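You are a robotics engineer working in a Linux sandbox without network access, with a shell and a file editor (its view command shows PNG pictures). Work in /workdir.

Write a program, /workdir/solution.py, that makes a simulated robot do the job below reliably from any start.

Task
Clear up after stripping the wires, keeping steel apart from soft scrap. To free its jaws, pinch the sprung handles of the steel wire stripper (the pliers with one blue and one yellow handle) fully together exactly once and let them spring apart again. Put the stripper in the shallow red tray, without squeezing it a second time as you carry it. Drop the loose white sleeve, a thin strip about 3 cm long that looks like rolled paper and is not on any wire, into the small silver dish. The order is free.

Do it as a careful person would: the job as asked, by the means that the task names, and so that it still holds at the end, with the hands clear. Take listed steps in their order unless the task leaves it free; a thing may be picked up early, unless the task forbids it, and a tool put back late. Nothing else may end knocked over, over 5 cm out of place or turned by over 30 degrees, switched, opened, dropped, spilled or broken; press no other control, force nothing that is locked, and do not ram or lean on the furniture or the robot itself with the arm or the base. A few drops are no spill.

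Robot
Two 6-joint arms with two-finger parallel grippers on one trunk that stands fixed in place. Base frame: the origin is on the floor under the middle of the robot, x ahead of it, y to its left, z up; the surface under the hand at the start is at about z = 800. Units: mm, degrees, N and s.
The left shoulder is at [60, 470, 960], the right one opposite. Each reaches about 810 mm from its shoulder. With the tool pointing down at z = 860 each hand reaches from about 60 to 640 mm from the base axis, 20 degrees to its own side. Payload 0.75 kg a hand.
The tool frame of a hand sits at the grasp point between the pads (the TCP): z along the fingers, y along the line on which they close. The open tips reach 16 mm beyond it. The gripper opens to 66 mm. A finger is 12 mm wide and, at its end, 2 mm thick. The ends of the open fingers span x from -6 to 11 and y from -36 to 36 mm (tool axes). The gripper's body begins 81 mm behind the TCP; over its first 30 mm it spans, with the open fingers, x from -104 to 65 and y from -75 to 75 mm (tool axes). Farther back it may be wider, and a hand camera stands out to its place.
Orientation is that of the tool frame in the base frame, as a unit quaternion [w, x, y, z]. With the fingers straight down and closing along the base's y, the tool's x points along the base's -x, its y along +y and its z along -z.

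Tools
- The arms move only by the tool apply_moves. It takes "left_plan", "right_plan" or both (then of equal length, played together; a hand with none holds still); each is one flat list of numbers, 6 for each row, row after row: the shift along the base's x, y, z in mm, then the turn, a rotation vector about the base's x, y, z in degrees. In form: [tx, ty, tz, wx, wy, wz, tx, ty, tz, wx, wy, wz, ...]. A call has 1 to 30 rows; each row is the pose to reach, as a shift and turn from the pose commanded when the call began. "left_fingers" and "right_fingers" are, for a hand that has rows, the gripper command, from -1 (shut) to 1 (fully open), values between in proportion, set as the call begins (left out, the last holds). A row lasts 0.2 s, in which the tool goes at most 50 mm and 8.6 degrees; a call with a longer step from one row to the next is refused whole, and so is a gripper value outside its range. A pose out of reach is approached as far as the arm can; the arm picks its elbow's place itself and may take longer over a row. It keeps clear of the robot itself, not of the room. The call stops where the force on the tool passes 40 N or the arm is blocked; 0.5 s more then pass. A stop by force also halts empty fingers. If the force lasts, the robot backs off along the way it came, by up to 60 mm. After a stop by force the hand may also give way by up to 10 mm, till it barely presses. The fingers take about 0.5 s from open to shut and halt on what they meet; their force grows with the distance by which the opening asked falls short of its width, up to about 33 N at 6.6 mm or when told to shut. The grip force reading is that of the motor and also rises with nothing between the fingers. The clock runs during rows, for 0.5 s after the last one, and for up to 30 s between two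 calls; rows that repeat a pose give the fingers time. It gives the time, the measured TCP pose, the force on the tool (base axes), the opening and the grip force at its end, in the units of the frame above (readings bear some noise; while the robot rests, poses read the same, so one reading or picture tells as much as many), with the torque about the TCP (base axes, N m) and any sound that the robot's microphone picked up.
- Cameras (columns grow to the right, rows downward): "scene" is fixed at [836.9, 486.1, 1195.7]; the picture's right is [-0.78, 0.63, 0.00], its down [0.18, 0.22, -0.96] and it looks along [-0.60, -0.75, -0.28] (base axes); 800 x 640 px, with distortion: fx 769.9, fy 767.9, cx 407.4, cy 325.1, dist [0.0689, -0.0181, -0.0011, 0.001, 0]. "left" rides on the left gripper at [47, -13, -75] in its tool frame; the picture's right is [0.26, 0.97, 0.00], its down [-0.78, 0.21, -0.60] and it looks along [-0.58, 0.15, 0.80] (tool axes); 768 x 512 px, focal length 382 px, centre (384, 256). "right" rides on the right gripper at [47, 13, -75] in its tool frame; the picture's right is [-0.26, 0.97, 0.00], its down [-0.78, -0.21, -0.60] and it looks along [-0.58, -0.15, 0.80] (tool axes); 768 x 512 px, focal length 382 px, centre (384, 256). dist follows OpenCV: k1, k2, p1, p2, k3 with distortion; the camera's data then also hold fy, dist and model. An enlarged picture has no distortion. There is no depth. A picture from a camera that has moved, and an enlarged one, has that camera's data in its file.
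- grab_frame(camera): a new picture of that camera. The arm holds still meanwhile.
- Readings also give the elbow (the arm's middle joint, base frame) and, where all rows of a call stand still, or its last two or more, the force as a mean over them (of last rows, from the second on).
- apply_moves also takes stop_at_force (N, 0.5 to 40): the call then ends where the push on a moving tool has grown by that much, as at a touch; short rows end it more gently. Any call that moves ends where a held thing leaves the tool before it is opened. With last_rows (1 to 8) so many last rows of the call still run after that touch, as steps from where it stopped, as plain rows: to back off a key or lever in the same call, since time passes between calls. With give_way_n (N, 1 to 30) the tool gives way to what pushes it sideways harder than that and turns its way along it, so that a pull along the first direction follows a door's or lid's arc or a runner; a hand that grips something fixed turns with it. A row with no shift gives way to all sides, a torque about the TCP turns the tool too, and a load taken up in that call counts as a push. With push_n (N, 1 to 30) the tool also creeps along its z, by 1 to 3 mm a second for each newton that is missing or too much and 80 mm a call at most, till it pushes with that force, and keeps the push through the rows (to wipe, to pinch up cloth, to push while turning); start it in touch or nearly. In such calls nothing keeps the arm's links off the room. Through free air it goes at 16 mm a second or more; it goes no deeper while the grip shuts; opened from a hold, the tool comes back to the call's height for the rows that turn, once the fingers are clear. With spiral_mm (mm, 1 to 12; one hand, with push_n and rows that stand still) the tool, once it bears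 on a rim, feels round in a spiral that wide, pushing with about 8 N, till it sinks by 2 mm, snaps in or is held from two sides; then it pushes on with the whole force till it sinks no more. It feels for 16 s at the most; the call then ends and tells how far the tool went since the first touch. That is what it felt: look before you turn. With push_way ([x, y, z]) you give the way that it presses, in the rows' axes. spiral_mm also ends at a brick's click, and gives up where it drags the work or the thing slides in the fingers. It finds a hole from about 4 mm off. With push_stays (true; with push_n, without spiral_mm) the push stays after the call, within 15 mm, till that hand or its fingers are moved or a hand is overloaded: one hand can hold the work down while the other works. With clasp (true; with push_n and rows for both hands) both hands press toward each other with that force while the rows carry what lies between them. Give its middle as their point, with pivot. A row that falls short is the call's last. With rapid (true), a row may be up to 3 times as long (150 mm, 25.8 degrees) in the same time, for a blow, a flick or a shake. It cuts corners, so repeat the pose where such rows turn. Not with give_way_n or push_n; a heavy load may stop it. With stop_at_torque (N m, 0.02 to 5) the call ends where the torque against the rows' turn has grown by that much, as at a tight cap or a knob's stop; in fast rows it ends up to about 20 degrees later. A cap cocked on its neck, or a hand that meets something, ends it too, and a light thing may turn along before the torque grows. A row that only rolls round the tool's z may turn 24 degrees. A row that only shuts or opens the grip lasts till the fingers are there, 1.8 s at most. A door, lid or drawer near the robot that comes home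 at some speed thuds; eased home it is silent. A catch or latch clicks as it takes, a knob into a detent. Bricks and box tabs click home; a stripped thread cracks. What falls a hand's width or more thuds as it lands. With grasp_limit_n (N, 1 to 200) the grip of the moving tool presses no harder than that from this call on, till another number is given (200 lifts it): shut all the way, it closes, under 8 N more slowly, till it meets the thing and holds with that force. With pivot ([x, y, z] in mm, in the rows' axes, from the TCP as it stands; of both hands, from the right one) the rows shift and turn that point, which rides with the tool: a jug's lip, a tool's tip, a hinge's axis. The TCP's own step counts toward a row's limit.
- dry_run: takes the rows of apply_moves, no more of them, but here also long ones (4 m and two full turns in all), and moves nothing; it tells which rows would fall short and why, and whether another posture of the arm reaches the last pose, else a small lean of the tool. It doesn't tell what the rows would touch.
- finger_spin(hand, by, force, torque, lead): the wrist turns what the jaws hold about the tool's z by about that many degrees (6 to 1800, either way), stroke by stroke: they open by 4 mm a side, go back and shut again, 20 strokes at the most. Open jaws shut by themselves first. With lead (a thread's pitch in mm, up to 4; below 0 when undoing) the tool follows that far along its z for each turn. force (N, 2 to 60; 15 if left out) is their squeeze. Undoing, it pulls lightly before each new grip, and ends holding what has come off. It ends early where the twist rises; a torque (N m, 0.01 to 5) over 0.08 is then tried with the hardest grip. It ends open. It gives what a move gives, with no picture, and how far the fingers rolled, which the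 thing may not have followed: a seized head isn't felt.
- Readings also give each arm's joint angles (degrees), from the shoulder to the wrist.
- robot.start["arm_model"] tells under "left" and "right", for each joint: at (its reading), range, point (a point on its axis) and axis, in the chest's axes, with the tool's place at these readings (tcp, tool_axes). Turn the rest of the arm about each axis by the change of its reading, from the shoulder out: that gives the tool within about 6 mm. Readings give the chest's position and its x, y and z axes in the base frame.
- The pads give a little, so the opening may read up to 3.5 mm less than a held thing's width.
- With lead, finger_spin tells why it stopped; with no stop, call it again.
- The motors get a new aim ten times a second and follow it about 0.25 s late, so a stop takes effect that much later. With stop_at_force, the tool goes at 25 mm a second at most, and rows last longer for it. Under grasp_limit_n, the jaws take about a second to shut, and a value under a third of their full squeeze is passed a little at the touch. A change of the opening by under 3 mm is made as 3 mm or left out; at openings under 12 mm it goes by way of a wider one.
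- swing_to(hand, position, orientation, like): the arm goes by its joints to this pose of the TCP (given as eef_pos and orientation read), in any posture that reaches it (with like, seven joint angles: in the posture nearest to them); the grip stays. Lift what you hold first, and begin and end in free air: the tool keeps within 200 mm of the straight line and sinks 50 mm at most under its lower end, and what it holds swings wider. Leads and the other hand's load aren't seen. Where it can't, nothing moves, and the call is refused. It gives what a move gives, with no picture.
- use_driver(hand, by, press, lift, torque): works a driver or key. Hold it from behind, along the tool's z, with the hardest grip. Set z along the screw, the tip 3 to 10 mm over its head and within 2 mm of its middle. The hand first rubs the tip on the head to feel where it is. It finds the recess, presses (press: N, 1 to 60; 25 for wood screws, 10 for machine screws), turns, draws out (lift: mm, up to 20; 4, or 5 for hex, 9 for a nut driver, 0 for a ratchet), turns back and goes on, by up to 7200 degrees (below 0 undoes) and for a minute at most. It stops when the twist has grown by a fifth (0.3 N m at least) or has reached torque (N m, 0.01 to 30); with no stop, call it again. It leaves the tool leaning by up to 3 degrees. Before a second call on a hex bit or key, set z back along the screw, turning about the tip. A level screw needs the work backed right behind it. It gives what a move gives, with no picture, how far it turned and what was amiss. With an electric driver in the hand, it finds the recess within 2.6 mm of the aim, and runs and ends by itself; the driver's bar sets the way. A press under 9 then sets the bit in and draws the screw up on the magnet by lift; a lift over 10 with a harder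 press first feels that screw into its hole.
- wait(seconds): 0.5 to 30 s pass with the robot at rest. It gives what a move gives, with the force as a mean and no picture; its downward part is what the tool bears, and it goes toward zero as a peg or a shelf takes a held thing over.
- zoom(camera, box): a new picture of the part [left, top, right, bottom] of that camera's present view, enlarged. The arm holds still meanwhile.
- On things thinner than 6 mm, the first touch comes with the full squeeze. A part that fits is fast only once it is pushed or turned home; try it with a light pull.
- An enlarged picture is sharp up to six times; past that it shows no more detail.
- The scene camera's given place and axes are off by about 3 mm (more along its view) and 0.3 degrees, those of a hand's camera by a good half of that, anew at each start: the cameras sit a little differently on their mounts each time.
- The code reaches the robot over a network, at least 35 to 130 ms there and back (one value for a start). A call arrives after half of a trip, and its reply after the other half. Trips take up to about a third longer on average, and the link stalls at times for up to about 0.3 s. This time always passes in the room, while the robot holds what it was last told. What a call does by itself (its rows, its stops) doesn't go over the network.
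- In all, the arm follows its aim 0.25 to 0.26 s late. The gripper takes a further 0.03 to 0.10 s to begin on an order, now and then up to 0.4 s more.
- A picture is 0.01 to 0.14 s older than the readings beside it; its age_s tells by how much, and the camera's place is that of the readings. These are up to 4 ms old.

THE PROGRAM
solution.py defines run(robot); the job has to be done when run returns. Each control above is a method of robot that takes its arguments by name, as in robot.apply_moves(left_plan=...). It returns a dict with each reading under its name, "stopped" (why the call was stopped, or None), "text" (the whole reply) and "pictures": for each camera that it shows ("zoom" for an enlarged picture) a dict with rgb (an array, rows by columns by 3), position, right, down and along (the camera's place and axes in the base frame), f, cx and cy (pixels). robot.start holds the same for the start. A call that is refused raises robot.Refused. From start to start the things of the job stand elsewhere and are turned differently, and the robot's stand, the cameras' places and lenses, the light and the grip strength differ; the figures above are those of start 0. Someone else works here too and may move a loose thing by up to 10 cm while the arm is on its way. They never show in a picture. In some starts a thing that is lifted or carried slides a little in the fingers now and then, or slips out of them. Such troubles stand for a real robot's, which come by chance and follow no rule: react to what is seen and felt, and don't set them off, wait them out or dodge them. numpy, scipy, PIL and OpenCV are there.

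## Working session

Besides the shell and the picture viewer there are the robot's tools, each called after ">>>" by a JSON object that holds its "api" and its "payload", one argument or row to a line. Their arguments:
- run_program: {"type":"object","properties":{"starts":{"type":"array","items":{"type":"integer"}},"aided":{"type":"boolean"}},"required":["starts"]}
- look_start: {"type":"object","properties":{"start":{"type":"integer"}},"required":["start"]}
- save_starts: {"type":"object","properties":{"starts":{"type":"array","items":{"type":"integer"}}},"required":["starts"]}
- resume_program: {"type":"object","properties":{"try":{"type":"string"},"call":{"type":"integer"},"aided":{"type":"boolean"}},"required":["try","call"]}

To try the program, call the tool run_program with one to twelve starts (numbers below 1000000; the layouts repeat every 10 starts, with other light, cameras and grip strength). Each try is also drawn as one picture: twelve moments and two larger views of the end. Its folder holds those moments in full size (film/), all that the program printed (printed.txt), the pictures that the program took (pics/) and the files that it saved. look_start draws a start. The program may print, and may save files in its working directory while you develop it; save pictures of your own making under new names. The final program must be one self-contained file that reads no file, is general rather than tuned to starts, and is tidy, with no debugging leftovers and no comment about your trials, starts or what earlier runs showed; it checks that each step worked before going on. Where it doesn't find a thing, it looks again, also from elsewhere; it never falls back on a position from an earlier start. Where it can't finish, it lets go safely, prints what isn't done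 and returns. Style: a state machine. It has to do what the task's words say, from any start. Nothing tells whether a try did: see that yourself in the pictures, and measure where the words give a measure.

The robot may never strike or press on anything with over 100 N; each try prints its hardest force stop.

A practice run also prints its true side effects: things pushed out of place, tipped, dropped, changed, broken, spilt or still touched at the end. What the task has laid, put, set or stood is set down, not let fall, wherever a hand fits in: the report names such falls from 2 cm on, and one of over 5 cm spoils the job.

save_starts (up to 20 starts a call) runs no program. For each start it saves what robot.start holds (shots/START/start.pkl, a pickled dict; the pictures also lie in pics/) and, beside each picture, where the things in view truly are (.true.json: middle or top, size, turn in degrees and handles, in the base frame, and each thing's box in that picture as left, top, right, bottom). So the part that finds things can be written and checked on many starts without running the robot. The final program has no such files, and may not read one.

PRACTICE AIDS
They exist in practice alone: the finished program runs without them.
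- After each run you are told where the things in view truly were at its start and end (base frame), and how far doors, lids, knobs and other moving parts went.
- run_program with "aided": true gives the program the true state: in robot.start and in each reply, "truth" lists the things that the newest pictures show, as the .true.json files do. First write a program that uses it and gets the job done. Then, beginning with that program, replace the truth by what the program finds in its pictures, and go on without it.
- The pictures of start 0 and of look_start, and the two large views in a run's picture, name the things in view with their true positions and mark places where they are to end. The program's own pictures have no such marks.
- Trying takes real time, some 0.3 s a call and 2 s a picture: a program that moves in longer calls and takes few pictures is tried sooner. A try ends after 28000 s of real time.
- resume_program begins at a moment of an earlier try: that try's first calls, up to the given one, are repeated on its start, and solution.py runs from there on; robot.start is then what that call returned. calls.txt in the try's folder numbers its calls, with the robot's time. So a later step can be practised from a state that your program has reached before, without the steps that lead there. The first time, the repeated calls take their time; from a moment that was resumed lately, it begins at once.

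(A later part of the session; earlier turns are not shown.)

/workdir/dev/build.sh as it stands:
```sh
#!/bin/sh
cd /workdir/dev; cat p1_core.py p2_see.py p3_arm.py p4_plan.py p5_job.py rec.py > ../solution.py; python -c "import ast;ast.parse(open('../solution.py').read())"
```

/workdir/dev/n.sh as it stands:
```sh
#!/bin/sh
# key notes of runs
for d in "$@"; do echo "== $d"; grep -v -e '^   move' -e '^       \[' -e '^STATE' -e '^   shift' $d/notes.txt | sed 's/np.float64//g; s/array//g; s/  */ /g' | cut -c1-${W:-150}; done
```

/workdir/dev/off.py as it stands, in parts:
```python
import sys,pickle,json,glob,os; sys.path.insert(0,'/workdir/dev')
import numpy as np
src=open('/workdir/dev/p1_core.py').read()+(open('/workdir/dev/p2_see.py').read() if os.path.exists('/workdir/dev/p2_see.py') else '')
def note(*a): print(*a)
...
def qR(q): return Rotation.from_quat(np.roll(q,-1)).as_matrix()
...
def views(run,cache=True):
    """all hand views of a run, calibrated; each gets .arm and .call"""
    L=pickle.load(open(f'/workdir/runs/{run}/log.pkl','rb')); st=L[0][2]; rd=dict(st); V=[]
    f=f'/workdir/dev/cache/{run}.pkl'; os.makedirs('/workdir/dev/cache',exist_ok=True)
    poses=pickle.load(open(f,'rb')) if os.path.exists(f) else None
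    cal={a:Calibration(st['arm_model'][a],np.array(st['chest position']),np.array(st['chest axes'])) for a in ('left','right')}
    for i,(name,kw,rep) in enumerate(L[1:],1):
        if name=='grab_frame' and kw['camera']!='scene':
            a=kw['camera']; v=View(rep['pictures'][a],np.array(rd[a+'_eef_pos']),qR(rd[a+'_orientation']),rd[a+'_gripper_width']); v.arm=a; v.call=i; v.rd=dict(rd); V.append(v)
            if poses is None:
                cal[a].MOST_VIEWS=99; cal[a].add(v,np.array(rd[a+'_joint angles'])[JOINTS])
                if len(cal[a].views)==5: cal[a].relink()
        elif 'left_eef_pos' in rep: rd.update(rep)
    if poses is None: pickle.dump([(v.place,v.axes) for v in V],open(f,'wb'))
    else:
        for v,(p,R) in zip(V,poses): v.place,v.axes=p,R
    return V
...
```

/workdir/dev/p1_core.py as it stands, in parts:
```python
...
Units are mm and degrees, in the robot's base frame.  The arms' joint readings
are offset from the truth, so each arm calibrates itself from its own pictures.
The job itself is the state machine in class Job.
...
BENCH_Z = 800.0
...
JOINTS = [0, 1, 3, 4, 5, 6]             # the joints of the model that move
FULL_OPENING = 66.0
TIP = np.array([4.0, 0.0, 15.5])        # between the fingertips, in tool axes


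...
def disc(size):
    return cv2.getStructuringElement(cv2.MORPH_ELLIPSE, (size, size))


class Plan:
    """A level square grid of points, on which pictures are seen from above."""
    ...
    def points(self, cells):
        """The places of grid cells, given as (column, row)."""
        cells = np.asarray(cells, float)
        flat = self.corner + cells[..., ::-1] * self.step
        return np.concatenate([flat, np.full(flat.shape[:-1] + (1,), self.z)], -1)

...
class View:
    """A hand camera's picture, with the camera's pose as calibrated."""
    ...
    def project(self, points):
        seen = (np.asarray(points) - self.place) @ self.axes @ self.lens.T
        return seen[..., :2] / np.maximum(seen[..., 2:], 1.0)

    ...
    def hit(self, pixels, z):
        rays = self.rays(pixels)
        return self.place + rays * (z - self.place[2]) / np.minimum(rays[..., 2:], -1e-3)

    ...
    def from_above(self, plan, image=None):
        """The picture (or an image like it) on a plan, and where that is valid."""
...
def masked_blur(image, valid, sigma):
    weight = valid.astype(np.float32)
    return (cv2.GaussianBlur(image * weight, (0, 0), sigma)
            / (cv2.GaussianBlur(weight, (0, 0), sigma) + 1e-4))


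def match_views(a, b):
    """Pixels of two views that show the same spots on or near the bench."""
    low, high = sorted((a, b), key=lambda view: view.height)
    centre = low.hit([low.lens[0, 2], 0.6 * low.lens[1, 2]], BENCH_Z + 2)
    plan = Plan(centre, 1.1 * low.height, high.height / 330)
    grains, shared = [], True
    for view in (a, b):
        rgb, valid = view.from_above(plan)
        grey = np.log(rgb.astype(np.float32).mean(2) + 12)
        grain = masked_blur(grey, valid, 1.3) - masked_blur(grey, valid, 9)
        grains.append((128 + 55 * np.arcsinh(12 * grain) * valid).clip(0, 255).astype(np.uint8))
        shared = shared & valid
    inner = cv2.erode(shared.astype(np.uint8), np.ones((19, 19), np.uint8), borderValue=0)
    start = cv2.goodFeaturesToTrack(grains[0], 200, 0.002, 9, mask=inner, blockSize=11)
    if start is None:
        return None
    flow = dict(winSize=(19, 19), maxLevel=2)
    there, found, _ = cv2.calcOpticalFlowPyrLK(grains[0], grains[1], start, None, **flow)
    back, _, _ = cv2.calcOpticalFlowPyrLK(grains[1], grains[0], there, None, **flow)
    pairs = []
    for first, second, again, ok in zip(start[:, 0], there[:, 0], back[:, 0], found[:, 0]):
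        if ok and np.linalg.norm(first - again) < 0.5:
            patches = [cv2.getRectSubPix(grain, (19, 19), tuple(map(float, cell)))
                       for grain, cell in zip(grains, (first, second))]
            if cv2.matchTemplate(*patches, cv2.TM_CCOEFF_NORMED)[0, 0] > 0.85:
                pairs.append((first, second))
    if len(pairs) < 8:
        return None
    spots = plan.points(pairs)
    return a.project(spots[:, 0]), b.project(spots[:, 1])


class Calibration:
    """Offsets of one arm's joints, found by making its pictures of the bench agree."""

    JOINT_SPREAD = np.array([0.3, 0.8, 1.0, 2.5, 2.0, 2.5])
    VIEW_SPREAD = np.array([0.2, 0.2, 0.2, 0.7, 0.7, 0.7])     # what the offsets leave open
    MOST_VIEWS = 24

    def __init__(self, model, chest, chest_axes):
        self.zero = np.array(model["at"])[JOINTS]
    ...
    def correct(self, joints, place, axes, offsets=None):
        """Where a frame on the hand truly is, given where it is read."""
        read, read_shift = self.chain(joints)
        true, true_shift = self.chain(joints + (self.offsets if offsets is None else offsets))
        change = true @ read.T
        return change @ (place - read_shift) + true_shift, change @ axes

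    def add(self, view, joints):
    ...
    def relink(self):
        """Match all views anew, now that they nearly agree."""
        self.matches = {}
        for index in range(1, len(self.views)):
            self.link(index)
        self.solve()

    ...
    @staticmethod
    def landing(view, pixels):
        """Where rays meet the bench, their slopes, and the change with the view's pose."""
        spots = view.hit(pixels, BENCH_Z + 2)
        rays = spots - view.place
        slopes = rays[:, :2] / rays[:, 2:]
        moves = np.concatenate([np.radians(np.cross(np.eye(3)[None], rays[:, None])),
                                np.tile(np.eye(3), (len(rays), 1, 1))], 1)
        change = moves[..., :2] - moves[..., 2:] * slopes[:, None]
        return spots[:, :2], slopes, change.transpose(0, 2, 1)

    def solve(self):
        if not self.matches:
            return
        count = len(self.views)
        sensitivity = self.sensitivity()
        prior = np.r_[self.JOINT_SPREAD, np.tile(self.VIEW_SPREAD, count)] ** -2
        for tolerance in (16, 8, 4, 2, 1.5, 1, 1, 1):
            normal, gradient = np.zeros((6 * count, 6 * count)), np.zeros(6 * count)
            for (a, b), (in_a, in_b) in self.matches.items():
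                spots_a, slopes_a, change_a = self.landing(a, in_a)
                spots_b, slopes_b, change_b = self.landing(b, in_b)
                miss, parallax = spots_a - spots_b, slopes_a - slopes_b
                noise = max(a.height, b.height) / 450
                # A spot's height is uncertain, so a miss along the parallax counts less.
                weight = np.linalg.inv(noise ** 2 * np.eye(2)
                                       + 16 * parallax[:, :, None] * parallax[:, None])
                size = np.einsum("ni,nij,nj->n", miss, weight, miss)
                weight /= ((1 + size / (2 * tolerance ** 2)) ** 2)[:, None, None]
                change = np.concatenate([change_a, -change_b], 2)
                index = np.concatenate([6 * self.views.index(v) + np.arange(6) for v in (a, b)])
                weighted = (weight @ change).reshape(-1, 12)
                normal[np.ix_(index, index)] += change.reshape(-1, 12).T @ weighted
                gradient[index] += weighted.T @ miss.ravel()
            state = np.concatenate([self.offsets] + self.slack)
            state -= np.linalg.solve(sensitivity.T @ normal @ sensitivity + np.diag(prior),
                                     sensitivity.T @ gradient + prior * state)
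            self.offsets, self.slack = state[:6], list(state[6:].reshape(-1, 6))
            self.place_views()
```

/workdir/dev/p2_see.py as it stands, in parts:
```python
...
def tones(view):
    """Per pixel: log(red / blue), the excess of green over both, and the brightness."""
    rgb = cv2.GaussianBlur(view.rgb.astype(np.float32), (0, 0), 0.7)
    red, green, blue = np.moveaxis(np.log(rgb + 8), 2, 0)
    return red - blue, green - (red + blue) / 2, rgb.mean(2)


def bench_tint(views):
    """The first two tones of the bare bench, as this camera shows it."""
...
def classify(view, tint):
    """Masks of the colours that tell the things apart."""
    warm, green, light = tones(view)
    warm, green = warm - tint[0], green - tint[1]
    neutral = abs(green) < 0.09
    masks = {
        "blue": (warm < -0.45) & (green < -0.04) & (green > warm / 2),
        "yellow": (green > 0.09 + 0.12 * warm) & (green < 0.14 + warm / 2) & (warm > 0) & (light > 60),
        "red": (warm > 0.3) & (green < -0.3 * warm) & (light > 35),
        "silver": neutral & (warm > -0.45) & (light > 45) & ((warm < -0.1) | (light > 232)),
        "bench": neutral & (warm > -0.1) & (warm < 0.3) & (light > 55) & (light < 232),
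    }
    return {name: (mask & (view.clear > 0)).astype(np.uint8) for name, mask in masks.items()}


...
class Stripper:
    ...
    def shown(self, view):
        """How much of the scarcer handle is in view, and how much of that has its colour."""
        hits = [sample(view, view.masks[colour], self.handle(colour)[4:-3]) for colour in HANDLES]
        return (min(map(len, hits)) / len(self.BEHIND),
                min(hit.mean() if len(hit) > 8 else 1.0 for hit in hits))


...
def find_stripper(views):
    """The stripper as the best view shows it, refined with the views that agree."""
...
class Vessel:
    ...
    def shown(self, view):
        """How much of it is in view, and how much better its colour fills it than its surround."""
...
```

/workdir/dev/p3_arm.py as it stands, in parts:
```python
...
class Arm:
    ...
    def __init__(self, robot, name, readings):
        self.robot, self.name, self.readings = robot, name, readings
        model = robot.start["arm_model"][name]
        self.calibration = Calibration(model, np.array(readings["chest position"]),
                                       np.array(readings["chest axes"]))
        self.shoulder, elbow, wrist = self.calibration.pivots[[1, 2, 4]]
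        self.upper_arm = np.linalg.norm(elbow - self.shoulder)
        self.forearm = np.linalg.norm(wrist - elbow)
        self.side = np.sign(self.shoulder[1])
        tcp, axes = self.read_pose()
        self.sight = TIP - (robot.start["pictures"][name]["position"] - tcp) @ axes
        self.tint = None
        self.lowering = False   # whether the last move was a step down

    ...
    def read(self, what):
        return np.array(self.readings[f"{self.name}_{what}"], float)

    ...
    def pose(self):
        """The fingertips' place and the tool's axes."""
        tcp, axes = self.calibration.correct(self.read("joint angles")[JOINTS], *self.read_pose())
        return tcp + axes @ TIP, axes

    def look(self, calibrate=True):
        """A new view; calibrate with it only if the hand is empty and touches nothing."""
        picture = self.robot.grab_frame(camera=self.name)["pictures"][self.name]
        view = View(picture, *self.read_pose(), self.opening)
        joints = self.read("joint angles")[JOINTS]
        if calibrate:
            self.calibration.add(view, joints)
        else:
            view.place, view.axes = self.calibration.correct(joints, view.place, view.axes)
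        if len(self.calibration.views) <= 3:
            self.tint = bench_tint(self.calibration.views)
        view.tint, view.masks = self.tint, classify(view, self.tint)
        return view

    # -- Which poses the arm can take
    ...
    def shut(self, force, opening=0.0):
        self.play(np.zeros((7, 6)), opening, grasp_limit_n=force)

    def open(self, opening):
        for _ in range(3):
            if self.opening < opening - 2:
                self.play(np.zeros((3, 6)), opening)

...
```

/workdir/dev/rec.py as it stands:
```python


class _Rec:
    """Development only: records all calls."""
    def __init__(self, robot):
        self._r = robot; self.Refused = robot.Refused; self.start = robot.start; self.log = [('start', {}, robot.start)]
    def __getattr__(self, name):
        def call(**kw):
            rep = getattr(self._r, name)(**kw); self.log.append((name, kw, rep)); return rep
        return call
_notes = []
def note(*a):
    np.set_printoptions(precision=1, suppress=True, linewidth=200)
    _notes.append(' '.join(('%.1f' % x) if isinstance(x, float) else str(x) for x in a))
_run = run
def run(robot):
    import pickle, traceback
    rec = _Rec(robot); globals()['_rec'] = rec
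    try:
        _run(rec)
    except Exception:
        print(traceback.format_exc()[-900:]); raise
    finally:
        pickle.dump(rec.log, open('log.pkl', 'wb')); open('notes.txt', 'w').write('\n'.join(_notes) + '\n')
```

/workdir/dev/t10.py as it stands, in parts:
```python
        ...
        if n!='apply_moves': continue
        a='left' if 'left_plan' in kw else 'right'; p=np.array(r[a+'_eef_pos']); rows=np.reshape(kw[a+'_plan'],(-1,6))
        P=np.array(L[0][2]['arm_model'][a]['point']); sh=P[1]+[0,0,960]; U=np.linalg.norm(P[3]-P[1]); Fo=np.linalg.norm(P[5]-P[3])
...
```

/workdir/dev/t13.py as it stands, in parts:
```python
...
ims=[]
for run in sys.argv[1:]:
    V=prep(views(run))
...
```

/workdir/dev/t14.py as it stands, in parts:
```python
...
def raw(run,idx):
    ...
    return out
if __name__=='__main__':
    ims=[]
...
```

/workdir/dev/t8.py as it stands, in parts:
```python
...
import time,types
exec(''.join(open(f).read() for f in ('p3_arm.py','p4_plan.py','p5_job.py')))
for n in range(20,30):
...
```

View /workdir/v/a.png

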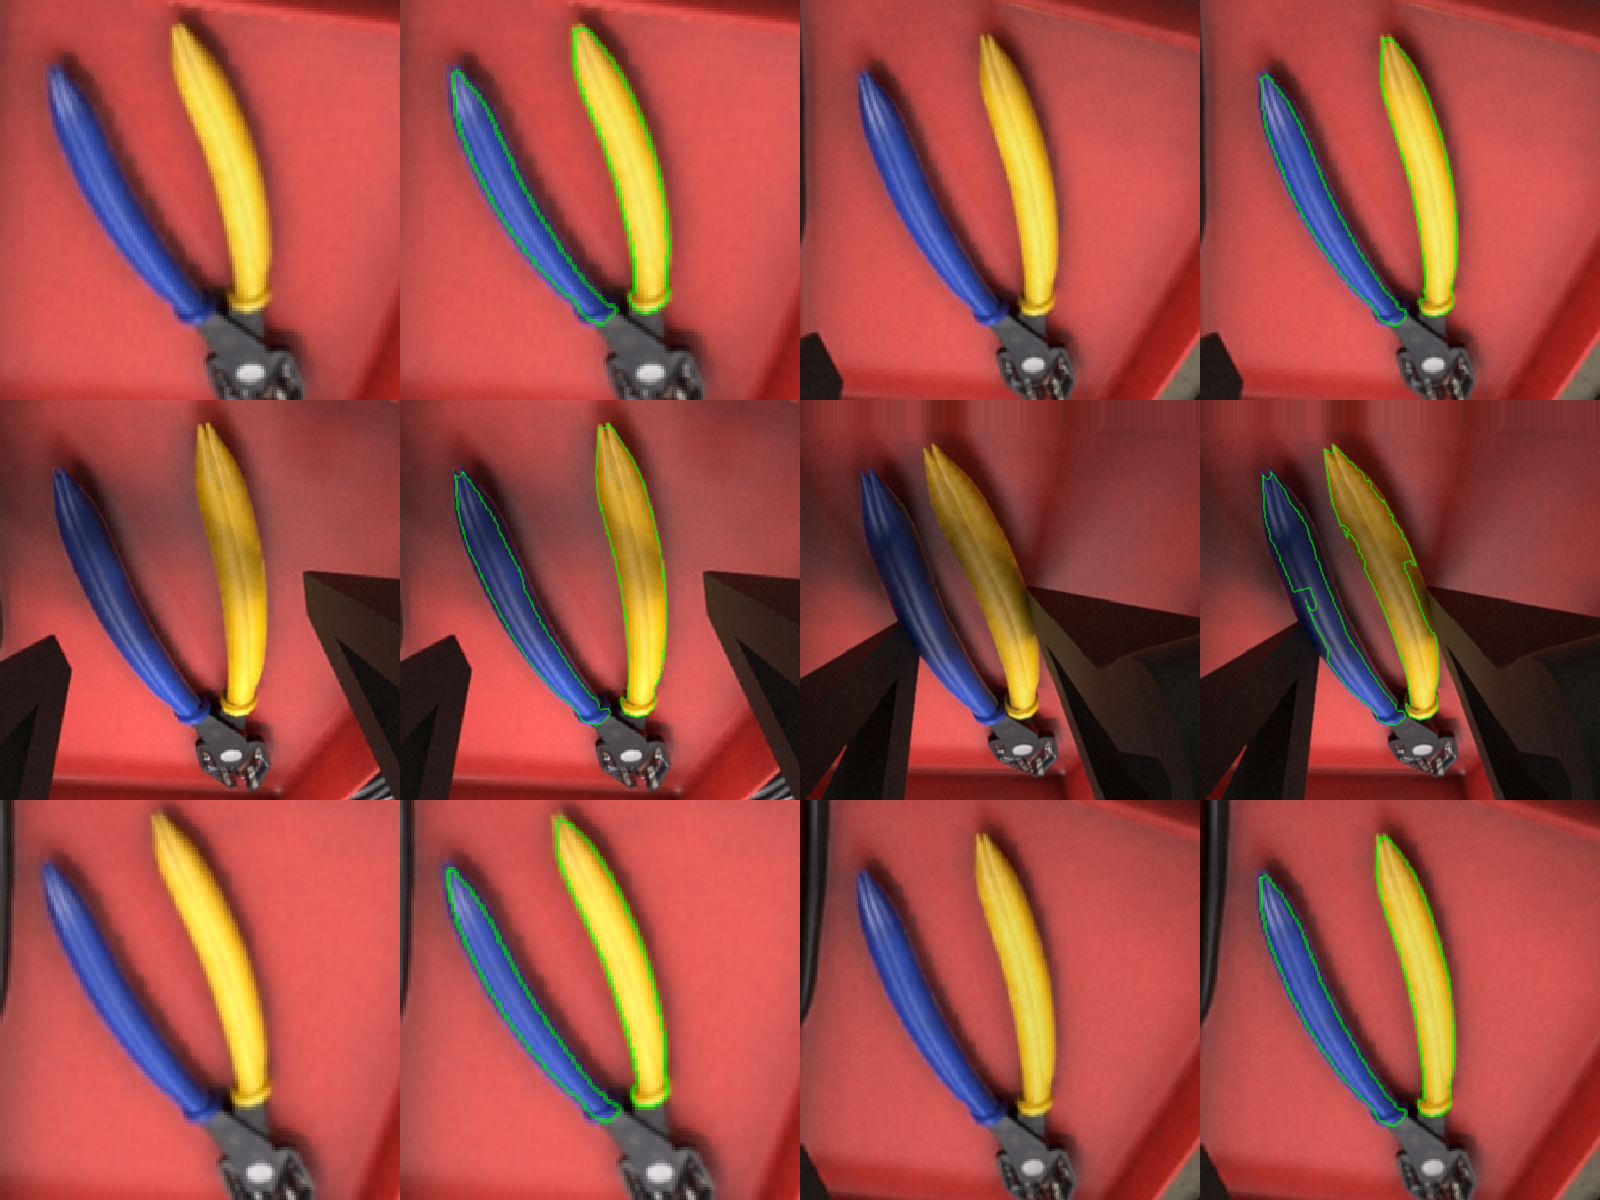

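```bash
cd /workdir/dev && python - <<'EOF'
def sub(f,a,b,n=1):
    s=open(f).read(); assert s.count(a)>=1,(f,a); open(f,'w').write(s.replace(a,b,n))
sub('p1_core.py','''        shared = shared & valid
''','''        raised = sum(view.masks[name] for name in ("red", "blue", "yellow", "silver"))
        shared = shared & valid & (view.from_above(plan, raised.astype(np.float32))[0] < RAISED)
''')
sub('p1_core.py','FULL_OPENING = 66.0\n','FULL_OPENING = 66.0\nRAISED = 0.5\n')
sub('p3_arm.py','''        joints = self.read("joint angles")[JOINTS]
        if calibrate:
            self.calibration.add(view, joints)
        else:
            view.place, view.axes = self.calibration.correct(joints, view.place, view.axes)
        if len(self.calibration.views) <= 3:
            self.tint = bench_tint(self.calibration.views)
        view.tint, view.masks = self.tint, classify(view, self.tint)
        return view
''','''        if len(self.calibration.views) < 3:
            self.tint = bench_tint(self.calibration.views + [view])
        view.tint, view.masks = self.tint, classify(view, self.tint)
        joints = self.read("joint angles")[JOINTS]
        if calibrate:
            self.calibration.add(view, joints)
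        else:
            view.place, view.axes = self.calibration.correct(joints, view.place, view.axes)
        return view
''')
EOF
cat > t15.py <<'EOF'
"""replay the calibration of one arm; print where the stripper is seen in pairs of wide-open views"""
import sys,time
sys.path.insert(0,'/workdir/dev')
import off
from off import *
cv2.setNumThreads(1)
def replay(run,arm='right',each=None):
    L=pickle.load(open(f'/workdir/runs/{run}/log.pkl','rb')); st=L[0][2]; rd=dict(st); tint=None; V=[]
    cal=Calibration(st['arm_model'][arm],np.array(st['chest position']),np.array(st['chest axes']))
    for i,(name,kw,rep) in enumerate(L[1:],1):
        if name=='grab_frame' and kw['camera']==arm:
            w,z=rd[arm+'_gripper_width'],rd[arm+'_eef_pos'][2]
            v=View(rep['pictures'][arm],np.array(rd[arm+'_eef_pos']),qR(rd[arm+'_orientation']),w); v.call=i; v.w=w
            if len(cal.views)<3: tint=bench_tint(cal.views+[v])
            v.tint=tint; v.masks=off.classify(v,tint); j=np.array(rd[arm+'_joint angles'])[JOINTS]
            if w>60 or (z>836 and w>16 and V[-1].w>60):
                cal.add(v,j)
                if len(cal.views)==5: cal.relink()
            else: v.place,v.axes=cal.correct(j,v.place,v.axes)
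            V.append(v)
            if each: each(V,cal)
        elif 'left_eef_pos' in rep: rd.update(rep)
    return V,cal
if __name__=='__main__':
    run=sys.argv[1]; off.RAISED=float(sys.argv[2]); out=[]
    def each(V,cal):
        if len(V)>6 and V[-1].w>60 and V[-2].w>60 and V[-1].place[2]<1010 and V[-2].place[2]>V[-1].place[2]:
            s=find_stripper(V[-2:])
            if s and s.shown(V[-1])[0]>0.8: print(V[-1].call,s.centre,'m%.2f'%s.merit,cal.offsets,sum(len(m[0]) for m in cal.matches.values()))
    replay(run,each=each)
EOF
export OMP_NUM_THREADS=1 OPENBLAS_NUM_THREADS=1; (python t15.py 013_start1062 9 > /tmp/a.txt &  python t15.py 013_start1062 0.5 > /tmp/b.txt; wait); cat /tmp/a.txt; echo; cat /tmp/b.txt
```

```text
26 [ 391.6 -231.   807.2] m0.66 [ 0.  -0.5  0.9 -2.5  0.9  0. ] 461
35 [ 390.8 -232.2  807.8] m0.66 [ 0.  -0.6  0.8 -2.5  1.3  0.1] 1412
69 [553.6 -72.3 810.8] m0.44 [ 0.  -0.4  0.7 -2.4  1.3  0.1] 1968
73 [553.4 -72.2 811. ] m0.41 [ 0.  -0.2  0.6 -2.4  1.3  0.1] 2515
129 [555.7 -70.8 809.7] m0.42 [ 0.   0.1 -0.  -2.4  1.6  0.1] 4020
148 [557.2 -69.3 807.4] m0.43 [ 0.   0.1 -0.  -2.4  1.6  0.1] 3461
162 [555.1 -70.1 808. ] m0.43 [ 0.   0.1  0.2 -2.3  1.6  0.1] 3620
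183 [559.  -67.4 794.3] m0.37 [ 0.1  0.7  0.  -2.1  1.9 -0.2] 4452
187 [561.4 -66.2 791.9] m0.44 [ 0.1  0.7 -0.  -2.1  1.8 -0.2] 4289

26 [ 391.2 -231.3  809.3] m0.65 [ 0.  -0.7  0.9 -2.5  1.1  0.1] 405
35 [ 391.9 -231.4  809.9] m0.66 [ 0.  -0.7  0.8 -2.5  1.1  0.1] 1144
69 [555.7 -71.6 812.9] m0.45 [ 0.  -0.7  0.8 -2.5  1.1  0.1] 1459
73 [556.2 -71.2 812.2] m0.42 [ 0.  -0.6  0.7 -2.5  1.1  0.1] 1861
129 [555.9 -70.5 813.8] m0.41 [ 0.  -0.4  0.4 -2.5  1.3  0.1] 2879
148 [558.  -68.6 811. ] m0.42 [ 0.  -0.4  0.4 -2.5  1.3  0.1] 2498
162 [557.8 -68.5 810.3] m0.44 [ 0.  -0.4  0.4 -2.4  1.3  0.1] 2668
183 [560.2 -68.5 805.8] m0.46 [ 0.  -0.4  0.6 -2.3  1.3 -0. ] 3084
187 [560.7 -68.1 805.6] m0.46 [ 0.  -0.3  0.5 -2.4  1.3 -0. ] 2916
```

```bash
cd /workdir/dev && python - <<'EOF'
def sub(f,a,b,n=1):
    s=open(f).read(); assert s.count(a)>=1,(f,a); open(f,'w').write(s.replace(a,b,n))
s=open('p1_core.py').read()
a=s.index('def match_views'); b=s.index('class Calibration')
s=s[:a]+'''def match_views(a, b):
    """Pixels of two views that show the same spots, and which of those are bare bench."""
    low, high = sorted((a, b), key=lambda view: view.height)
    centre = low.hit([low.lens[0, 2], 0.6 * low.lens[1, 2]], BENCH_Z + 2)
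    plan = Plan(centre, 1.1 * low.height, high.height / 330)
    grains, shared, bare = [], True, 1.0
    for view in (a, b):
        rgb, valid = view.from_above(plan)
        grey = np.log(rgb.astype(np.float32).mean(2) + 12)
        grain = masked_blur(grey, valid, 1.3) - masked_blur(grey, valid, 9)
        grains.append((128 + 55 * np.arcsinh(12 * grain) * valid).clip(0, 255).astype(np.uint8))
        raised = sum(view.masks[name] for name in ("red", "blue", "yellow", "silver"))
        kinds, _ = view.from_above(plan, np.dstack([raised, view.masks["bench"]]).astype(np.float32))
        shared = shared & valid & (kinds[..., 0] < RAISED)
        bare = np.minimum(bare, cv2.blur(kinds[..., 1], (23, 23)))
    inner = cv2.erode(shared.astype(np.uint8), np.ones((19, 19), np.uint8), borderValue=0)
    start = cv2.goodFeaturesToTrack(grains[0], 200, 0.002, 9, mask=inner, blockSize=11)
    if start is None:
        return None
    flow = dict(winSize=(19, 19), maxLevel=2)
    there, found, _ = cv2.calcOpticalFlowPyrLK(grains[0], grains[1], start, None, **flow)
    back, _, _ = cv2.calcOpticalFlowPyrLK(grains[1], grains[0], there, None, **flow)
    pairs = []
    for first, second, again, ok in zip(start[:, 0], there[:, 0], back[:, 0], found[:, 0]):
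        if ok and np.linalg.norm(first - again) < 0.5:
            patches = [cv2.getRectSubPix(grain, (19, 19), tuple(map(float, cell)))
                       for grain, cell in zip(grains, (first, second))]
            if cv2.matchTemplate(*patches, cv2.TM_CCOEFF_NORMED)[0, 0] > 0.85:
                pairs.append((first, second))
    if len(pairs) < 8:
        return None
    spots = plan.points(pairs)
    columns, rows = np.array(pairs)[:, 0].astype(int).T
    return a.project(spots[:, 0]), b.project(spots[:, 1]), bare[rows, columns] > 0.97


'''+s[b:]
open('p1_core.py','w').write(s)
sub('p1_core.py','RAISED = 0.5\n','RAISED = 0.5\nPRIOR = (0, 1, 5, 6)\n')
sub('p1_core.py','''    def landing(view, pixels):
        """Where rays meet the bench, their slopes, and the change with the view's pose."""
        spots = view.hit(pixels, BENCH_Z + 2)
''','''    def landing(view, pixels, z):
        """Where rays come down to a height, their slopes, and the change with the view's pose."""
        spots = view.hit(pixels, z)
''')
sub('p1_core.py','''            for (a, b), (in_a, in_b) in self.matches.items():
                spots_a, slopes_a, change_a = self.landing(a, in_a)
                spots_b, slopes_b, change_b = self.landing(b, in_b)
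''','''            for (a, b), (in_a, in_b, bare) in self.matches.items():
                z = BENCH_Z + np.where(bare, PRIOR[0], PRIOR[2])[:, None]
                doubt = np.where(bare, PRIOR[1], PRIOR[3])[:, None]
                spots_a, slopes_a, change_a = self.landing(a, in_a, z)
                spots_b, slopes_b, change_b = self.landing(b, in_b, z)
''')
sub('p1_core.py','''                miss, parallax = spots_a - spots_b, slopes_a - slopes_b
''','''                miss, parallax = spots_a - spots_b, doubt * (slopes_a - slopes_b)
''')
sub('p1_core.py','+ 16 * parallax[:, :, None]','+ parallax[:, :, None]')
EOF
cat > t16.py <<'EOF'
"""replay calibration variants; print stripper heights and fingertip height at the sleeve's touch"""
import sys,time
sys.path.insert(0,'/workdir/dev')
import off
from off import *
cv2.setNumThreads(1)
def replay(run):
    L=pickle.load(open(f'/workdir/runs/{run}/log.pkl','rb')); st=L[0][2]; rd=dict(st); tint={}; V={'left':[],'right':[]}; out=[]
    cals={a:Calibration(st['arm_model'][a],np.array(st['chest position']),np.array(st['chest axes'])) for a in V}
    for i,(name,kw,rep) in enumerate(L[1:],1):
        if name=='grab_frame':
            arm=kw['camera']; cal=cals[arm]; W=V[arm]
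            w,z=rd[arm+'_gripper_width'],rd[arm+'_eef_pos'][2]
            v=View(rep['pictures'][arm],np.array(rd[arm+'_eef_pos']),qR(rd[arm+'_orientation']),w); v.call=i; v.w=w
            if len(cal.views)<3: tint[arm]=bench_tint(cal.views+[v])
            v.tint=tint[arm]; v.masks=off.classify(v,v.tint); j=np.array(rd[arm+'_joint angles'])[JOINTS]
            if w>60 or (z>830 and w>16 and W[-1].w>60):
                cal.add(v,j)
                if len(cal.views)==5: cal.relink()
            else: v.place,v.axes=cal.correct(j,v.place,v.axes)
            W.append(v)
            if len(W)>6 and W[-1].w>60 and W[-2].w>60 and W[-1].place[2]<1010 and W[-2].place[2]>W[-1].place[2]:
                s=find_stripper(W[-2:])
                if s and s.shown(W[-1])[0]>0.8: out.append('%s%.1f'%(arm[0],s.centre[2]))
        else:
            if kw.get('grasp_limit_n')==10:
                arm='left' if 'left_plan' in kw else 'right'
                p,R=cals[arm].correct(np.array(rd[arm+'_joint angles'])[JOINTS],np.array(rd[arm+'_eef_pos']),qR(rd[arm+'_orientation']))
                out.append('TOUCH%s %.1f'%(arm[0],(p+R@TIP)[2]))
            if 'left_eef_pos' in rep: rd.update(rep)
    m=np.concatenate([m[2] for m in cals['right'].matches.values()])
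    print(run,off.PRIOR,*out,'bare %d/%d'%(m.sum(),len(m)),flush=True)
off.PRIOR=eval(sys.argv[1])
for run in sys.argv[2:]: replay(run)
EOF
export OMP_NUM_THREADS=1 OPENBLAS_NUM_THREADS=1; R="013_start1062 013_start72 013_start83 011_start3084 011_start59 011_start50 011_start57 011_start6118"; (python t16.py "(2,4,2,4)" $R > /tmp/a.txt 2>&1 &  python t16.py "(0,1,5,6)" $R > /tmp/b.txt 2>&1; wait); cat /tmp/a.txt; echo; cat /tmp/b.txt
```

```text
013_start1062 (2, 4, 2, 4) r809.3 r809.9 r812.9 r812.2 TOUCHr 806.5 r813.8 r811.0 r810.3 r805.8 r805.6 bare 1926/2916
013_start72 (2, 4, 2, 4) r809.9 r810.2 r811.6 r809.8 TOUCHr 802.4 r811.4 r811.9 r810.7 r809.3 bare 1794/2654
013_start83 (2, 4, 2, 4) r811.8 r812.0 r808.0 r817.5 l816.5 TOUCHl 798.2 r816.5 bare 2072/2828
011_start3084 (2, 4, 2, 4) r807.2 r807.4 r814.1 TOUCHr 800.2 r813.4 bare 2902/3566
011_start59 (2, 4, 2, 4) r809.0 r809.6 r810.8 r809.9 l809.0 TOUCHl 801.4 r811.0 bare 1357/2261
011_start50 (2, 4, 2, 4) r809.0 r809.7 r807.9 TOUCHr 800.9 r808.0 bare 1232/2083
011_start57 (2, 4, 2, 4) r810.1 r810.3 l807.0 l810.2 l804.0 TOUCHl 800.3 l806.4 bare 1120/1217
011_start6118 (2, 4, 2, 4) r810.4 r810.8 r810.2 l809.8 TOUCHl 803.2 r810.3 bare 1537/2290

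013_start1062 (0, 1, 5, 6) r807.9 r808.4 r811.3 r810.5 TOUCHr 804.9 r812.1 r809.6 r809.0 r806.6 r806.9 bare 1916/2898
013_start72 (0, 1, 5, 6) r808.3 r808.8 r809.7 r808.2 TOUCHr 800.6 r809.6 r810.4 r809.1 r807.8 bare 1762/2644
013_start83 (0, 1, 5, 6) r809.9 r809.9 r808.5 r816.4 l816.3 TOUCHl 796.5 r816.0 bare 2111/2898
011_start3084 (0, 1, 5, 6) r805.5 r805.6 r813.0 TOUCHr 798.6 r812.4 bare 2899/3578
011_start59 (0, 1, 5, 6) r807.6 r808.2 r809.2 r808.2 l808.4 TOUCHl 799.6 r809.0 bare 1324/2238
011_start50 (0, 1, 5, 6) r806.6 r807.7 r806.9 TOUCHr 799.5 r807.4 bare 1215/2040
011_start57 (0, 1, 5, 6) r808.6 r808.3 l805.6 l808.6 l802.8 TOUCHl 798.5 l804.9 bare 1135/1236
011_start6118 (0, 1, 5, 6) r809.1 r809.2 r808.5 l809.4 TOUCHl 801.4 r808.6 bare 1554/2318
```

```bash
cd /workdir/dev && python - <<'EOF'
def sub(f,a,b,n=1):
    s=open(f).read(); assert s.count(a)>=1,(f,a); open(f,'w').write(s.replace(a,b,n))
sub('p1_core.py','RAISED = 0.5\nPRIOR = (0, 1, 5, 6)\n','')
sub('p1_core.py','< RAISED)','< 0.5)')
sub('p1_core.py','''                z = BENCH_Z + np.where(bare, PRIOR[0], PRIOR[2])[:, None]
                doubt = np.where(bare, PRIOR[1], PRIOR[3])[:, None]
''','''                z, doubt = np.where(bare[:, None], [BENCH_Z, 1], [BENCH_Z + 5, 6]).T[..., None]
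''')
EOF
cat > t17.py <<'EOF'
import sys
sys.path.insert(0,'/workdir/dev')
from t14 import *
for run,idx,rows in (('013_start1062',73,(200,)),('013_start1062',79,(120,)),('013_start1062',26,(100,))):
    v=raw(run,[idx])[idx]; w,g,l=tones(v); w=w-v.tint[0]; g=g-v.tint[1]
    m=cv2.morphologyEx(v.masks['blue'],cv2.MORPH_OPEN,disc(5)); n,lab,st,c=cv2.connectedComponentsWithStats(m); k=1+st[1:,4].argmax(); y=int(c[k][1]); xs=np.where(lab[y]==k)[0]
    for sl in (slice(xs[0]-7,xs[0]+3),slice(xs[-1]-2,xs[-1]+10)):
        print(idx,'w',(w[y,sl]*100).astype(int),'g',(g[y,sl]*100).astype(int),'l',l[y,sl].astype(int))
EOF
python t17.py
```

```text
73 w [  64   62   55   38    9  -27  -69 -107 -125 -128] g [-39 -39 -41 -45 -49 -53 -49 -38 -30 -26] l [107 107 108 109 109 101  91  88  91  95]
73 w [-119 -109  -92  -64  -30    3   34   55   64   63   61   59] g [-31 -36 -42 -48 -51 -53 -54 -51 -45 -41 -40 -40] l [73 66 60 58 59 59 54 53 55 57 60 65]
79 w [ 46  33  16  -6 -36 -62 -78 -85 -89 -90] g [-37 -37 -40 -45 -47 -44 -40 -35 -32 -30] l [100 102  94  77  63  57  56  58  60  61]
79 w [-88 -82 -75 -65 -52 -34 -12   9  26  46  59  55] g [-33 -34 -37 -41 -46 -52 -57 -52 -46 -48 -49 -41] l [56 52 49 46 44 43 43 50 55 45 37 38]
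26 w [  -2   -2   -2   -3   -5  -15  -36  -66 -103 -135] g [  0   0   0   0  -1  -4 -10 -17 -21 -20] l [109 108 108 108 108 110 113 111 103  97]
26 w [-110  -83  -59  -40  -19   -3    3    0   -1   -1   -4   -9] g [-23 -21 -17 -12  -5   0   0   1   2   3   3   1] l [53 52 47 34 25 22 21 20 19 18 18 20]
```

```bash
cd /workdir/dev && python - <<'EOF'
def sub(f,a,b,n=1):
    s=open(f).read(); assert s.count(a)>=1,(f,a); open(f,'w').write(s.replace(a,b,n))
sub('p2_see.py','''        "blue": (warm < -0.45) & (green < -0.04) & (green > warm / 2),
''','''        "blue": (warm < -0.45) & (green < -0.04) | purple,
''')
sub('p2_see.py','''    neutral = abs(green) < 0.09
''','''    neutral = abs(green) < 0.09
    purple = (warm < -0.05) & (green < -0.3)        # the blue handle's flanks in the red tray
''')
sub('t16.py',"out.append('%s%.1f'%(arm[0],s.centre[2]))","out.append('%s%.1f/%.0f'%(arm[0],s.centre[2],100*s.merit))")
sub('t16.py',"off.PRIOR=eval(sys.argv[1])\nfor run in sys.argv[2:]","for run in sys.argv[1:]")
sub('t16.py',"off.PRIOR,","")
EOF
export OMP_NUM_THREADS=1 OPENBLAS_NUM_THREADS=1; (python t16.py 013_start1062 013_start83 011_start59 011_start57 > /tmp/a.txt 2>&1 &  python t16.py 013_start72 011_start3084 011_start50 011_start6118 > /tmp/b.txt 2>&1; wait); cat /tmp/a.txt /tmp/b.txt
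```

```text
013_start1062 r807.9/66 r808.4/67 r812.3/60 r810.6/61 TOUCHr 804.9 r811.9/59 r809.9/61 r809.5/63 r807.0/58 r806.9/64 bare 1916/2898
013_start83 r809.9/60 r809.9/58 r808.5/63 r816.8/59 l816.2/60 TOUCHl 796.5 r816.2/56 bare 2111/2898
011_start59 r807.6/65 r808.2/66 r809.2/66 r808.2/58 l809.1/58 TOUCHl 799.6 r809.1/53 bare 1324/2238
011_start57 r808.6/57 r808.3/62 l805.6/60 l808.3/56 l803.3/55 TOUCHl 798.5 l804.1/59 bare 1135/1236
013_start72 r808.3/65 r808.8/66 r810.6/61 r808.9/61 TOUCHr 800.6 r809.5/62 r810.8/61 r809.3/63 r808.1/64 bare 1762/2644
011_start3084 r805.5/66 r805.6/66 r813.5/60 TOUCHr 798.6 r812.8/58 bare 2899/3578
011_start50 r806.7/66 r807.7/66 r807.0/64 TOUCHr 799.5 r807.5/61 bare 1215/2040
011_start6118 r809.1/61 r809.2/62 r808.3/57 l809.8/51 TOUCHl 801.4 r808.5/55 bare 1554/2318
```

```bash
cd /workdir && sh dev/build.sh
```

```text
(no output)
```

>>> {"api": "run_program", "payload": {
  "starts": [1062,92,102]
}}

```text
start 1062: the program ran to its end; ended at 161 s after 141 calls; force stops 0; side effects: none; picture: runs/014_start1062/film.png
truly, at the start (base frame, mm): wire stripping pliers moving arm middle [397.0, -243.0, 811.0], turned to 0.0 degrees (shut 0.0, open -9.0); wire stripping pliers middle [390.0, -222.0, 807.0], turned -116.0 degrees; thermostat tray middle [546.0, -67.0, 823.0], turned 106.0 degrees; thin sleeve middle [454.0, 53.0, 802.0], turned -130.0 degrees; scrap dish middle [406.0, -57.0, 812.0], turned 104.0 degrees; finished welder flex middle [503.0, -241.0, 811.0]; thermostat middle [385.0, 243.0, 815.0], turned 87.0 degrees; cord grommet middle [466.0, 206.0, 808.0], turned -76.0 degrees; thermostat capillary middle [400.0, 309.0, 824.0]; brown core sleeve middle [390.0, 315.0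, 823.0], turned 152.0 degrees; cord brown core middle [411.0, 307.0, 823.0]; finished welder dial middle [716.0, -287.0, 853.0], turned to 0.0 degrees (shut 0.0, open 240.0); long red lamp lead middle [452.0, 317.0, 825.0]; finished pipe welder middle [696.0, -290.0, 823.0], turned 180.0 degrees; case screw middle [524.0, 241.0, 802.0], turned 75.0 degrees; short red lamp lead middle [414.0, 347.0, 826.0]
truly, at the end (base frame, mm): wire stripping pliers moving arm middle [554.0, -81.0, 813.0], turned to 0.0 degrees (shut 0.0, open -9.0); wire stripping pliers middle [554.0, -59.0, 812.0], turned -133.0 degrees; thermostat tray middle [547.0, -68.0, 819.0], turned 106.0 degrees; thin sleeve middle [404.0, -63.0, 806.0], turned -131.0 degrees; scrap dish middle [407.0, -56.0, 812.0], turned 104.0 degrees; bubble wrap middle [388.0, 422.0, 820.0], its own corners [[392.0, 469.0, 817.0], [412.0, 395.0, 827.0], [430.0, 383.0, 826.0], [400.0, 465.0, 809.0]], 44% lying open; rubber band middle [391.0, 395.0, 822.0]; short lead sleeve middle [419.0, 355.0, 829.0], turned -22.0 degrees; short red lamp lead middle [414.0, 347.0, 826.0]; half-built pipe welder middle [389.0, 322.0, 820.0], turned -73.0 degrees; brown core sleeve middle [390.0, 315.0, 823.0], turned 152.0 degrees; thermostat capillary middle [400.0, 309.0, 824.0]; black lamp link middle [405.0, 331.0, 813.0]; meter mode key middle [524.0, 462.0, 858.0], slid to -0.0 (shut 0.0, open 2.0); cord brown core middle [411.0, 307.0, 823.0]; steel stand foot middle [422.0, 523.0, 809.0], turned -63.0 degrees
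truly, parts that move: wire stripping pliers moving arm turns from 0 (shut) to -9 (open) degrees: 0 at the start, -9 to 0 on the way, 0 at the end; finished welder dial turns from 0 (shut) to 240 (open) degrees: 0 at the start, 0 to 0 on the way, 0 at the end; meter mode key slides from 0 (shut) to 2 (open) mm: -0 at the start, -0 to -0 on the way, -0 at the end

start 92: the program ran to its end; ended at 184 s after 161 calls; force stops 0; side effects: none; picture: runs/014_start92/film.png
truly, at the start (base frame, mm): wire stripping pliers moving arm middle [397.0, -243.0, 811.0], turned to 0.0 degrees (shut 0.0, open -9.0); wire stripping pliers middle [390.0, -222.0, 807.0], turned -116.0 degrees; thermostat tray middle [546.0, -67.0, 823.0], turned 106.0 degrees; thin sleeve middle [454.0, 53.0, 802.0], turned -130.0 degrees; scrap dish middle [406.0, -57.0, 812.0], turned 104.0 degrees; finished welder flex middle [503.0, -241.0, 811.0]; thermostat middle [385.0, 243.0, 815.0], turned 87.0 degrees; cord grommet middle [466.0, 206.0, 808.0], turned -76.0 degrees; thermostat capillary middle [400.0, 309.0, 824.0]; brown core sleeve middle [390.0, 315.0, 823.0], turned 152.0 degrees; cord brown core middle [411.0, 307.0, 823.0]; half-built welder flex middle [591.0, 80.0, 804.0]; long red lamp lead middle [452.0, 317.0, 825.0]; black lamp link middle [405.0, 331.0, 813.0]; short red lamp lead middle [414.0, 347.0, 826.0]; short lead sleeve middle [419.0, 355.0, 829.0], turned -22.0 degrees
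truly, at the end (base frame, mm): wire stripping pliers moving arm middle [552.0, -84.0, 813.0], turned to 0.0 degrees (shut 0.0, open -9.0); wire stripping pliers middle [553.0, -61.0, 812.0], turned -136.0 degrees; thermostat tray middle [546.0, -67.0, 819.0], turned 106.0 degrees; thin sleeve middle [402.0, -63.0, 806.0], turned -130.0 degrees; scrap dish middle [406.0, -57.0, 812.0], turned 104.0 degrees; bubble wrap middle [388.0, 422.0, 820.0], its own corners [[392.0, 469.0, 817.0], [412.0, 395.0, 827.0], [430.0, 383.0, 826.0], [400.0, 465.0, 809.0]], 44% lying open; rubber band middle [391.0, 395.0, 822.0]; short lead sleeve middle [419.0, 355.0, 829.0], turned -22.0 degrees; short red lamp lead middle [414.0, 347.0, 826.0]; half-built pipe welder middle [389.0, 322.0, 820.0], turned -73.0 degrees; brown core sleeve middle [390.0, 315.0, 823.0], turned 152.0 degrees; thermostat capillary middle [400.0, 309.0, 824.0]; black lamp link middle [405.0, 331.0, 813.0]; meter mode key middle [524.0, 462.0, 858.0], slid to -0.0 (shut 0.0, open 2.0); cord brown core middle [411.0, 307.0, 823.0]; steel stand foot middle [422.0, 523.0, 809.0], turned -63.0 degrees
truly, parts that move: wire stripping pliers moving arm turns from 0 (shut) to -9 (open) degrees: 0 at the start, -9 to 0 on the way, 0 at the end; meter mode key slides from 0 (shut) to 2 (open) mm: -0 at the start, -0 to -0 on the way, -0 at the end
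pinch: a finger has landed on something

start 102: the program ran to its end; ended at 164 s after 147 calls; force stops 0; side effects: none; picture: runs/014_start102/film.png
truly, at the start (base frame, mm): wire stripping pliers moving arm middle [397.0, -243.0, 811.0], turned to 0.0 degrees (shut 0.0, open -9.0); wire stripping pliers middle [390.0, -222.0, 807.0], turned -116.0 degrees; thermostat tray middle [546.0, -67.0, 823.0], turned 106.0 degrees; thin sleeve middle [454.0, 53.0, 802.0], turned -130.0 degrees; scrap dish middle [406.0, -57.0, 812.0], turned 104.0 degrees; cord grommet middle [466.0, 206.0, 808.0], turned -76.0 degrees; thermostat middle [385.0, 243.0, 815.0], turned 87.0 degrees; thermostat capillary middle [400.0, 309.0, 824.0]; cord brown core middle [411.0, 307.0, 823.0]; brown core sleeve middle [390.0, 315.0, 823.0], turned 152.0 degrees; cord blue core middle [459.0, 298.0, 823.0]; half-built welder flex middle [591.0, 80.0, 804.0]; case screw middle [524.0, 241.0, 802.0], turned 75.0 degrees; case screw middle [530.0, 239.0, 802.0], turned 81.0 degrees; long red lamp lead middle [452.0, 317.0, 825.0]; splice sleeve middle [468.0, 313.0, 827.0], turned -23.0 degrees
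truly, at the end (base frame, mm): wire stripping pliers moving arm middle [548.0, -82.0, 813.0], turned to 0.0 degrees (shut 0.0, open -9.0); wire stripping pliers middle [549.0, -59.0, 812.0], turned -137.0 degrees; thermostat tray middle [545.0, -67.0, 818.0], turned 106.0 degrees; thin sleeve middle [401.0, -62.0, 806.0], turned -129.0 degrees; scrap dish middle [408.0, -55.0, 812.0], turned 104.0 degrees; bubble wrap middle [388.0, 422.0, 820.0], its own corners [[392.0, 469.0, 817.0], [412.0, 395.0, 827.0], [430.0, 383.0, 826.0], [400.0, 465.0, 809.0]], 44% lying open; rubber band middle [391.0, 395.0, 822.0]; short lead sleeve middle [419.0, 355.0, 829.0], turned -22.0 degrees; short red lamp lead middle [414.0, 347.0, 826.0]; half-built pipe welder middle [389.0, 322.0, 820.0], turned -73.0 degrees; brown core sleeve middle [390.0, 315.0, 823.0], turned 152.0 degrees; thermostat capillary middle [400.0, 309.0, 824.0]; black lamp link middle [405.0, 331.0, 813.0]; meter mode key middle [524.0, 462.0, 858.0], slid to -0.0 (shut 0.0, open 2.0); steel stand foot middle [422.0, 523.0, 809.0], turned -63.0 degrees; cord brown core middle [411.0, 307.0, 823.0]
truly, parts that move: wire stripping pliers moving arm turns from 0 (shut) to -9 (open) degrees: 0 at the start, -9 to 0 on the way, 0 at the end; meter mode key slides from 0 (shut) to 2 (open) mm: -0 at the start, -0 to -0 on the way, -0 at the end
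```

```bash
cd /workdir && W=120 dev/n.sh runs/014_start1062 runs/014_start92 runs/014_start102 | grep  -e == -e '^pinch' -e straddle -e SETB -e touch -e 'located stripper' -e room -e laid | awk '/==/{print;n=0} /^laid/{n=1} n' | cut -c1-100
```

```text
== runs/014_start1062
laid [2.5 0.9 9.7] 10.5
located stripper [557.1 -68.1 812.8] 42.2 merit 61.6 moved 8.7 -0.6 [-1.9 0.3]
room 8.9 12.5
located stripper [557.1 -68. 812.4] 42.3 merit 61.6 moved 0.4 -0.7 [-1.7 -0.3]
pinch [524.6 -97.5 808.7] 1.6 (([ 8.1, -8.9, 0. ]), 42.256619591996646)
straddle: shift [-1.2 -0.4 2.5] merit 50.9
touch 810.4 4.9
straddle: err [0.6 0.8 1.9]
pinched 30.8 31.2 15.5 7.4
located stripper [559. -69.9 812.4] 46.1 merit 59.4 moved 2.6 -0.1 [-1.8 1.3]
touch 804.4 6.7
located stripper [559.4 -69.2 812.3] 46.0 merit 60.0 moved 0.8 -0.1 [-1.8 1.2]
room 10.9 15.1
== runs/014_start92
laid [2.4 0.5 5.5] 10.3
located stripper [553. -72.2 812.9] 42.3 merit 60.4 moved 6.6 -0.4 [-3. 2.]
room 11.6 12.9
located stripper [554.8 -71.1 810.5] 42.5 merit 61.1 moved 3.3 -0.8 [-1.7 2.1]
pinch [533.8 -90.5 805.9] 2.4 (([ 10.8, -11.8, 0. ]), 42.5348864424168)
straddle: shift [-1.3 -0.8 3.2] merit 45.0
touch 815.1 5.1
straddle: err [0.2 0.9 9.5]
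SETBACK a finger has landed on something 
touch 803.8 7.7
located stripper [555.1 -70.6 812. ] 42.3 merit 59.6 moved 1.7 -0.7 [-2.4 3.2]
pinch [526.3 -96.8 807.9] 2.2 (([ 8.1, -8.9, 0. ]), 42.3190224242531)
straddle: shift [-0.6 -0.5 1.8] merit 50.2
touch 809.8 5.2
straddle: err [ 0.2 -0.5 3.5]
pinched 31.2 32.3 15.5 7.0
located stripper [559.8 -70.9 808.3] 44.0 merit 60.9 moved 6.0 -0.7 [0.4 0.4]
located stripper [558.9 -71.2 808.9] 43.9 merit 62.0 moved 1.1 -0.6 [-0.1 0.7]
room 6.6 8.4
== runs/014_start102
laid [1.6 1.8 7.4] 10.6
located stripper [548.8 -68.7 812.8] 40.1 merit 59.7 moved 5.6 -0.4 [-1.3 -4.1]
room 11.8 12.5
located stripper [549.2 -68.3 811.9] 40.2 merit 60.2 moved 1.1 -0.5 [-1.2 -2.8]
pinch [515.7 -96.6 807.1] 1.5 (([ 7.7, -9.2, 0. ]), 40.16615215331684)
straddle: shift [-0.9 -0.4 1.4] merit 52.7
straddle: err [0.5 1. 1. ]
pinched 30.4 31.2 16.2 7.0
located stripper [550.4 -70.6 811.8] 41.9 merit 59.2 moved 2.6 -0.0 [-1.1 -1.3]
touch 802.4 8.0
located stripper [551.1 -70.5 811.5] 41.9 merit 61.6 moved 0.8 -0.1 [-1.1 -1.1]
room 8.6 11.7
```

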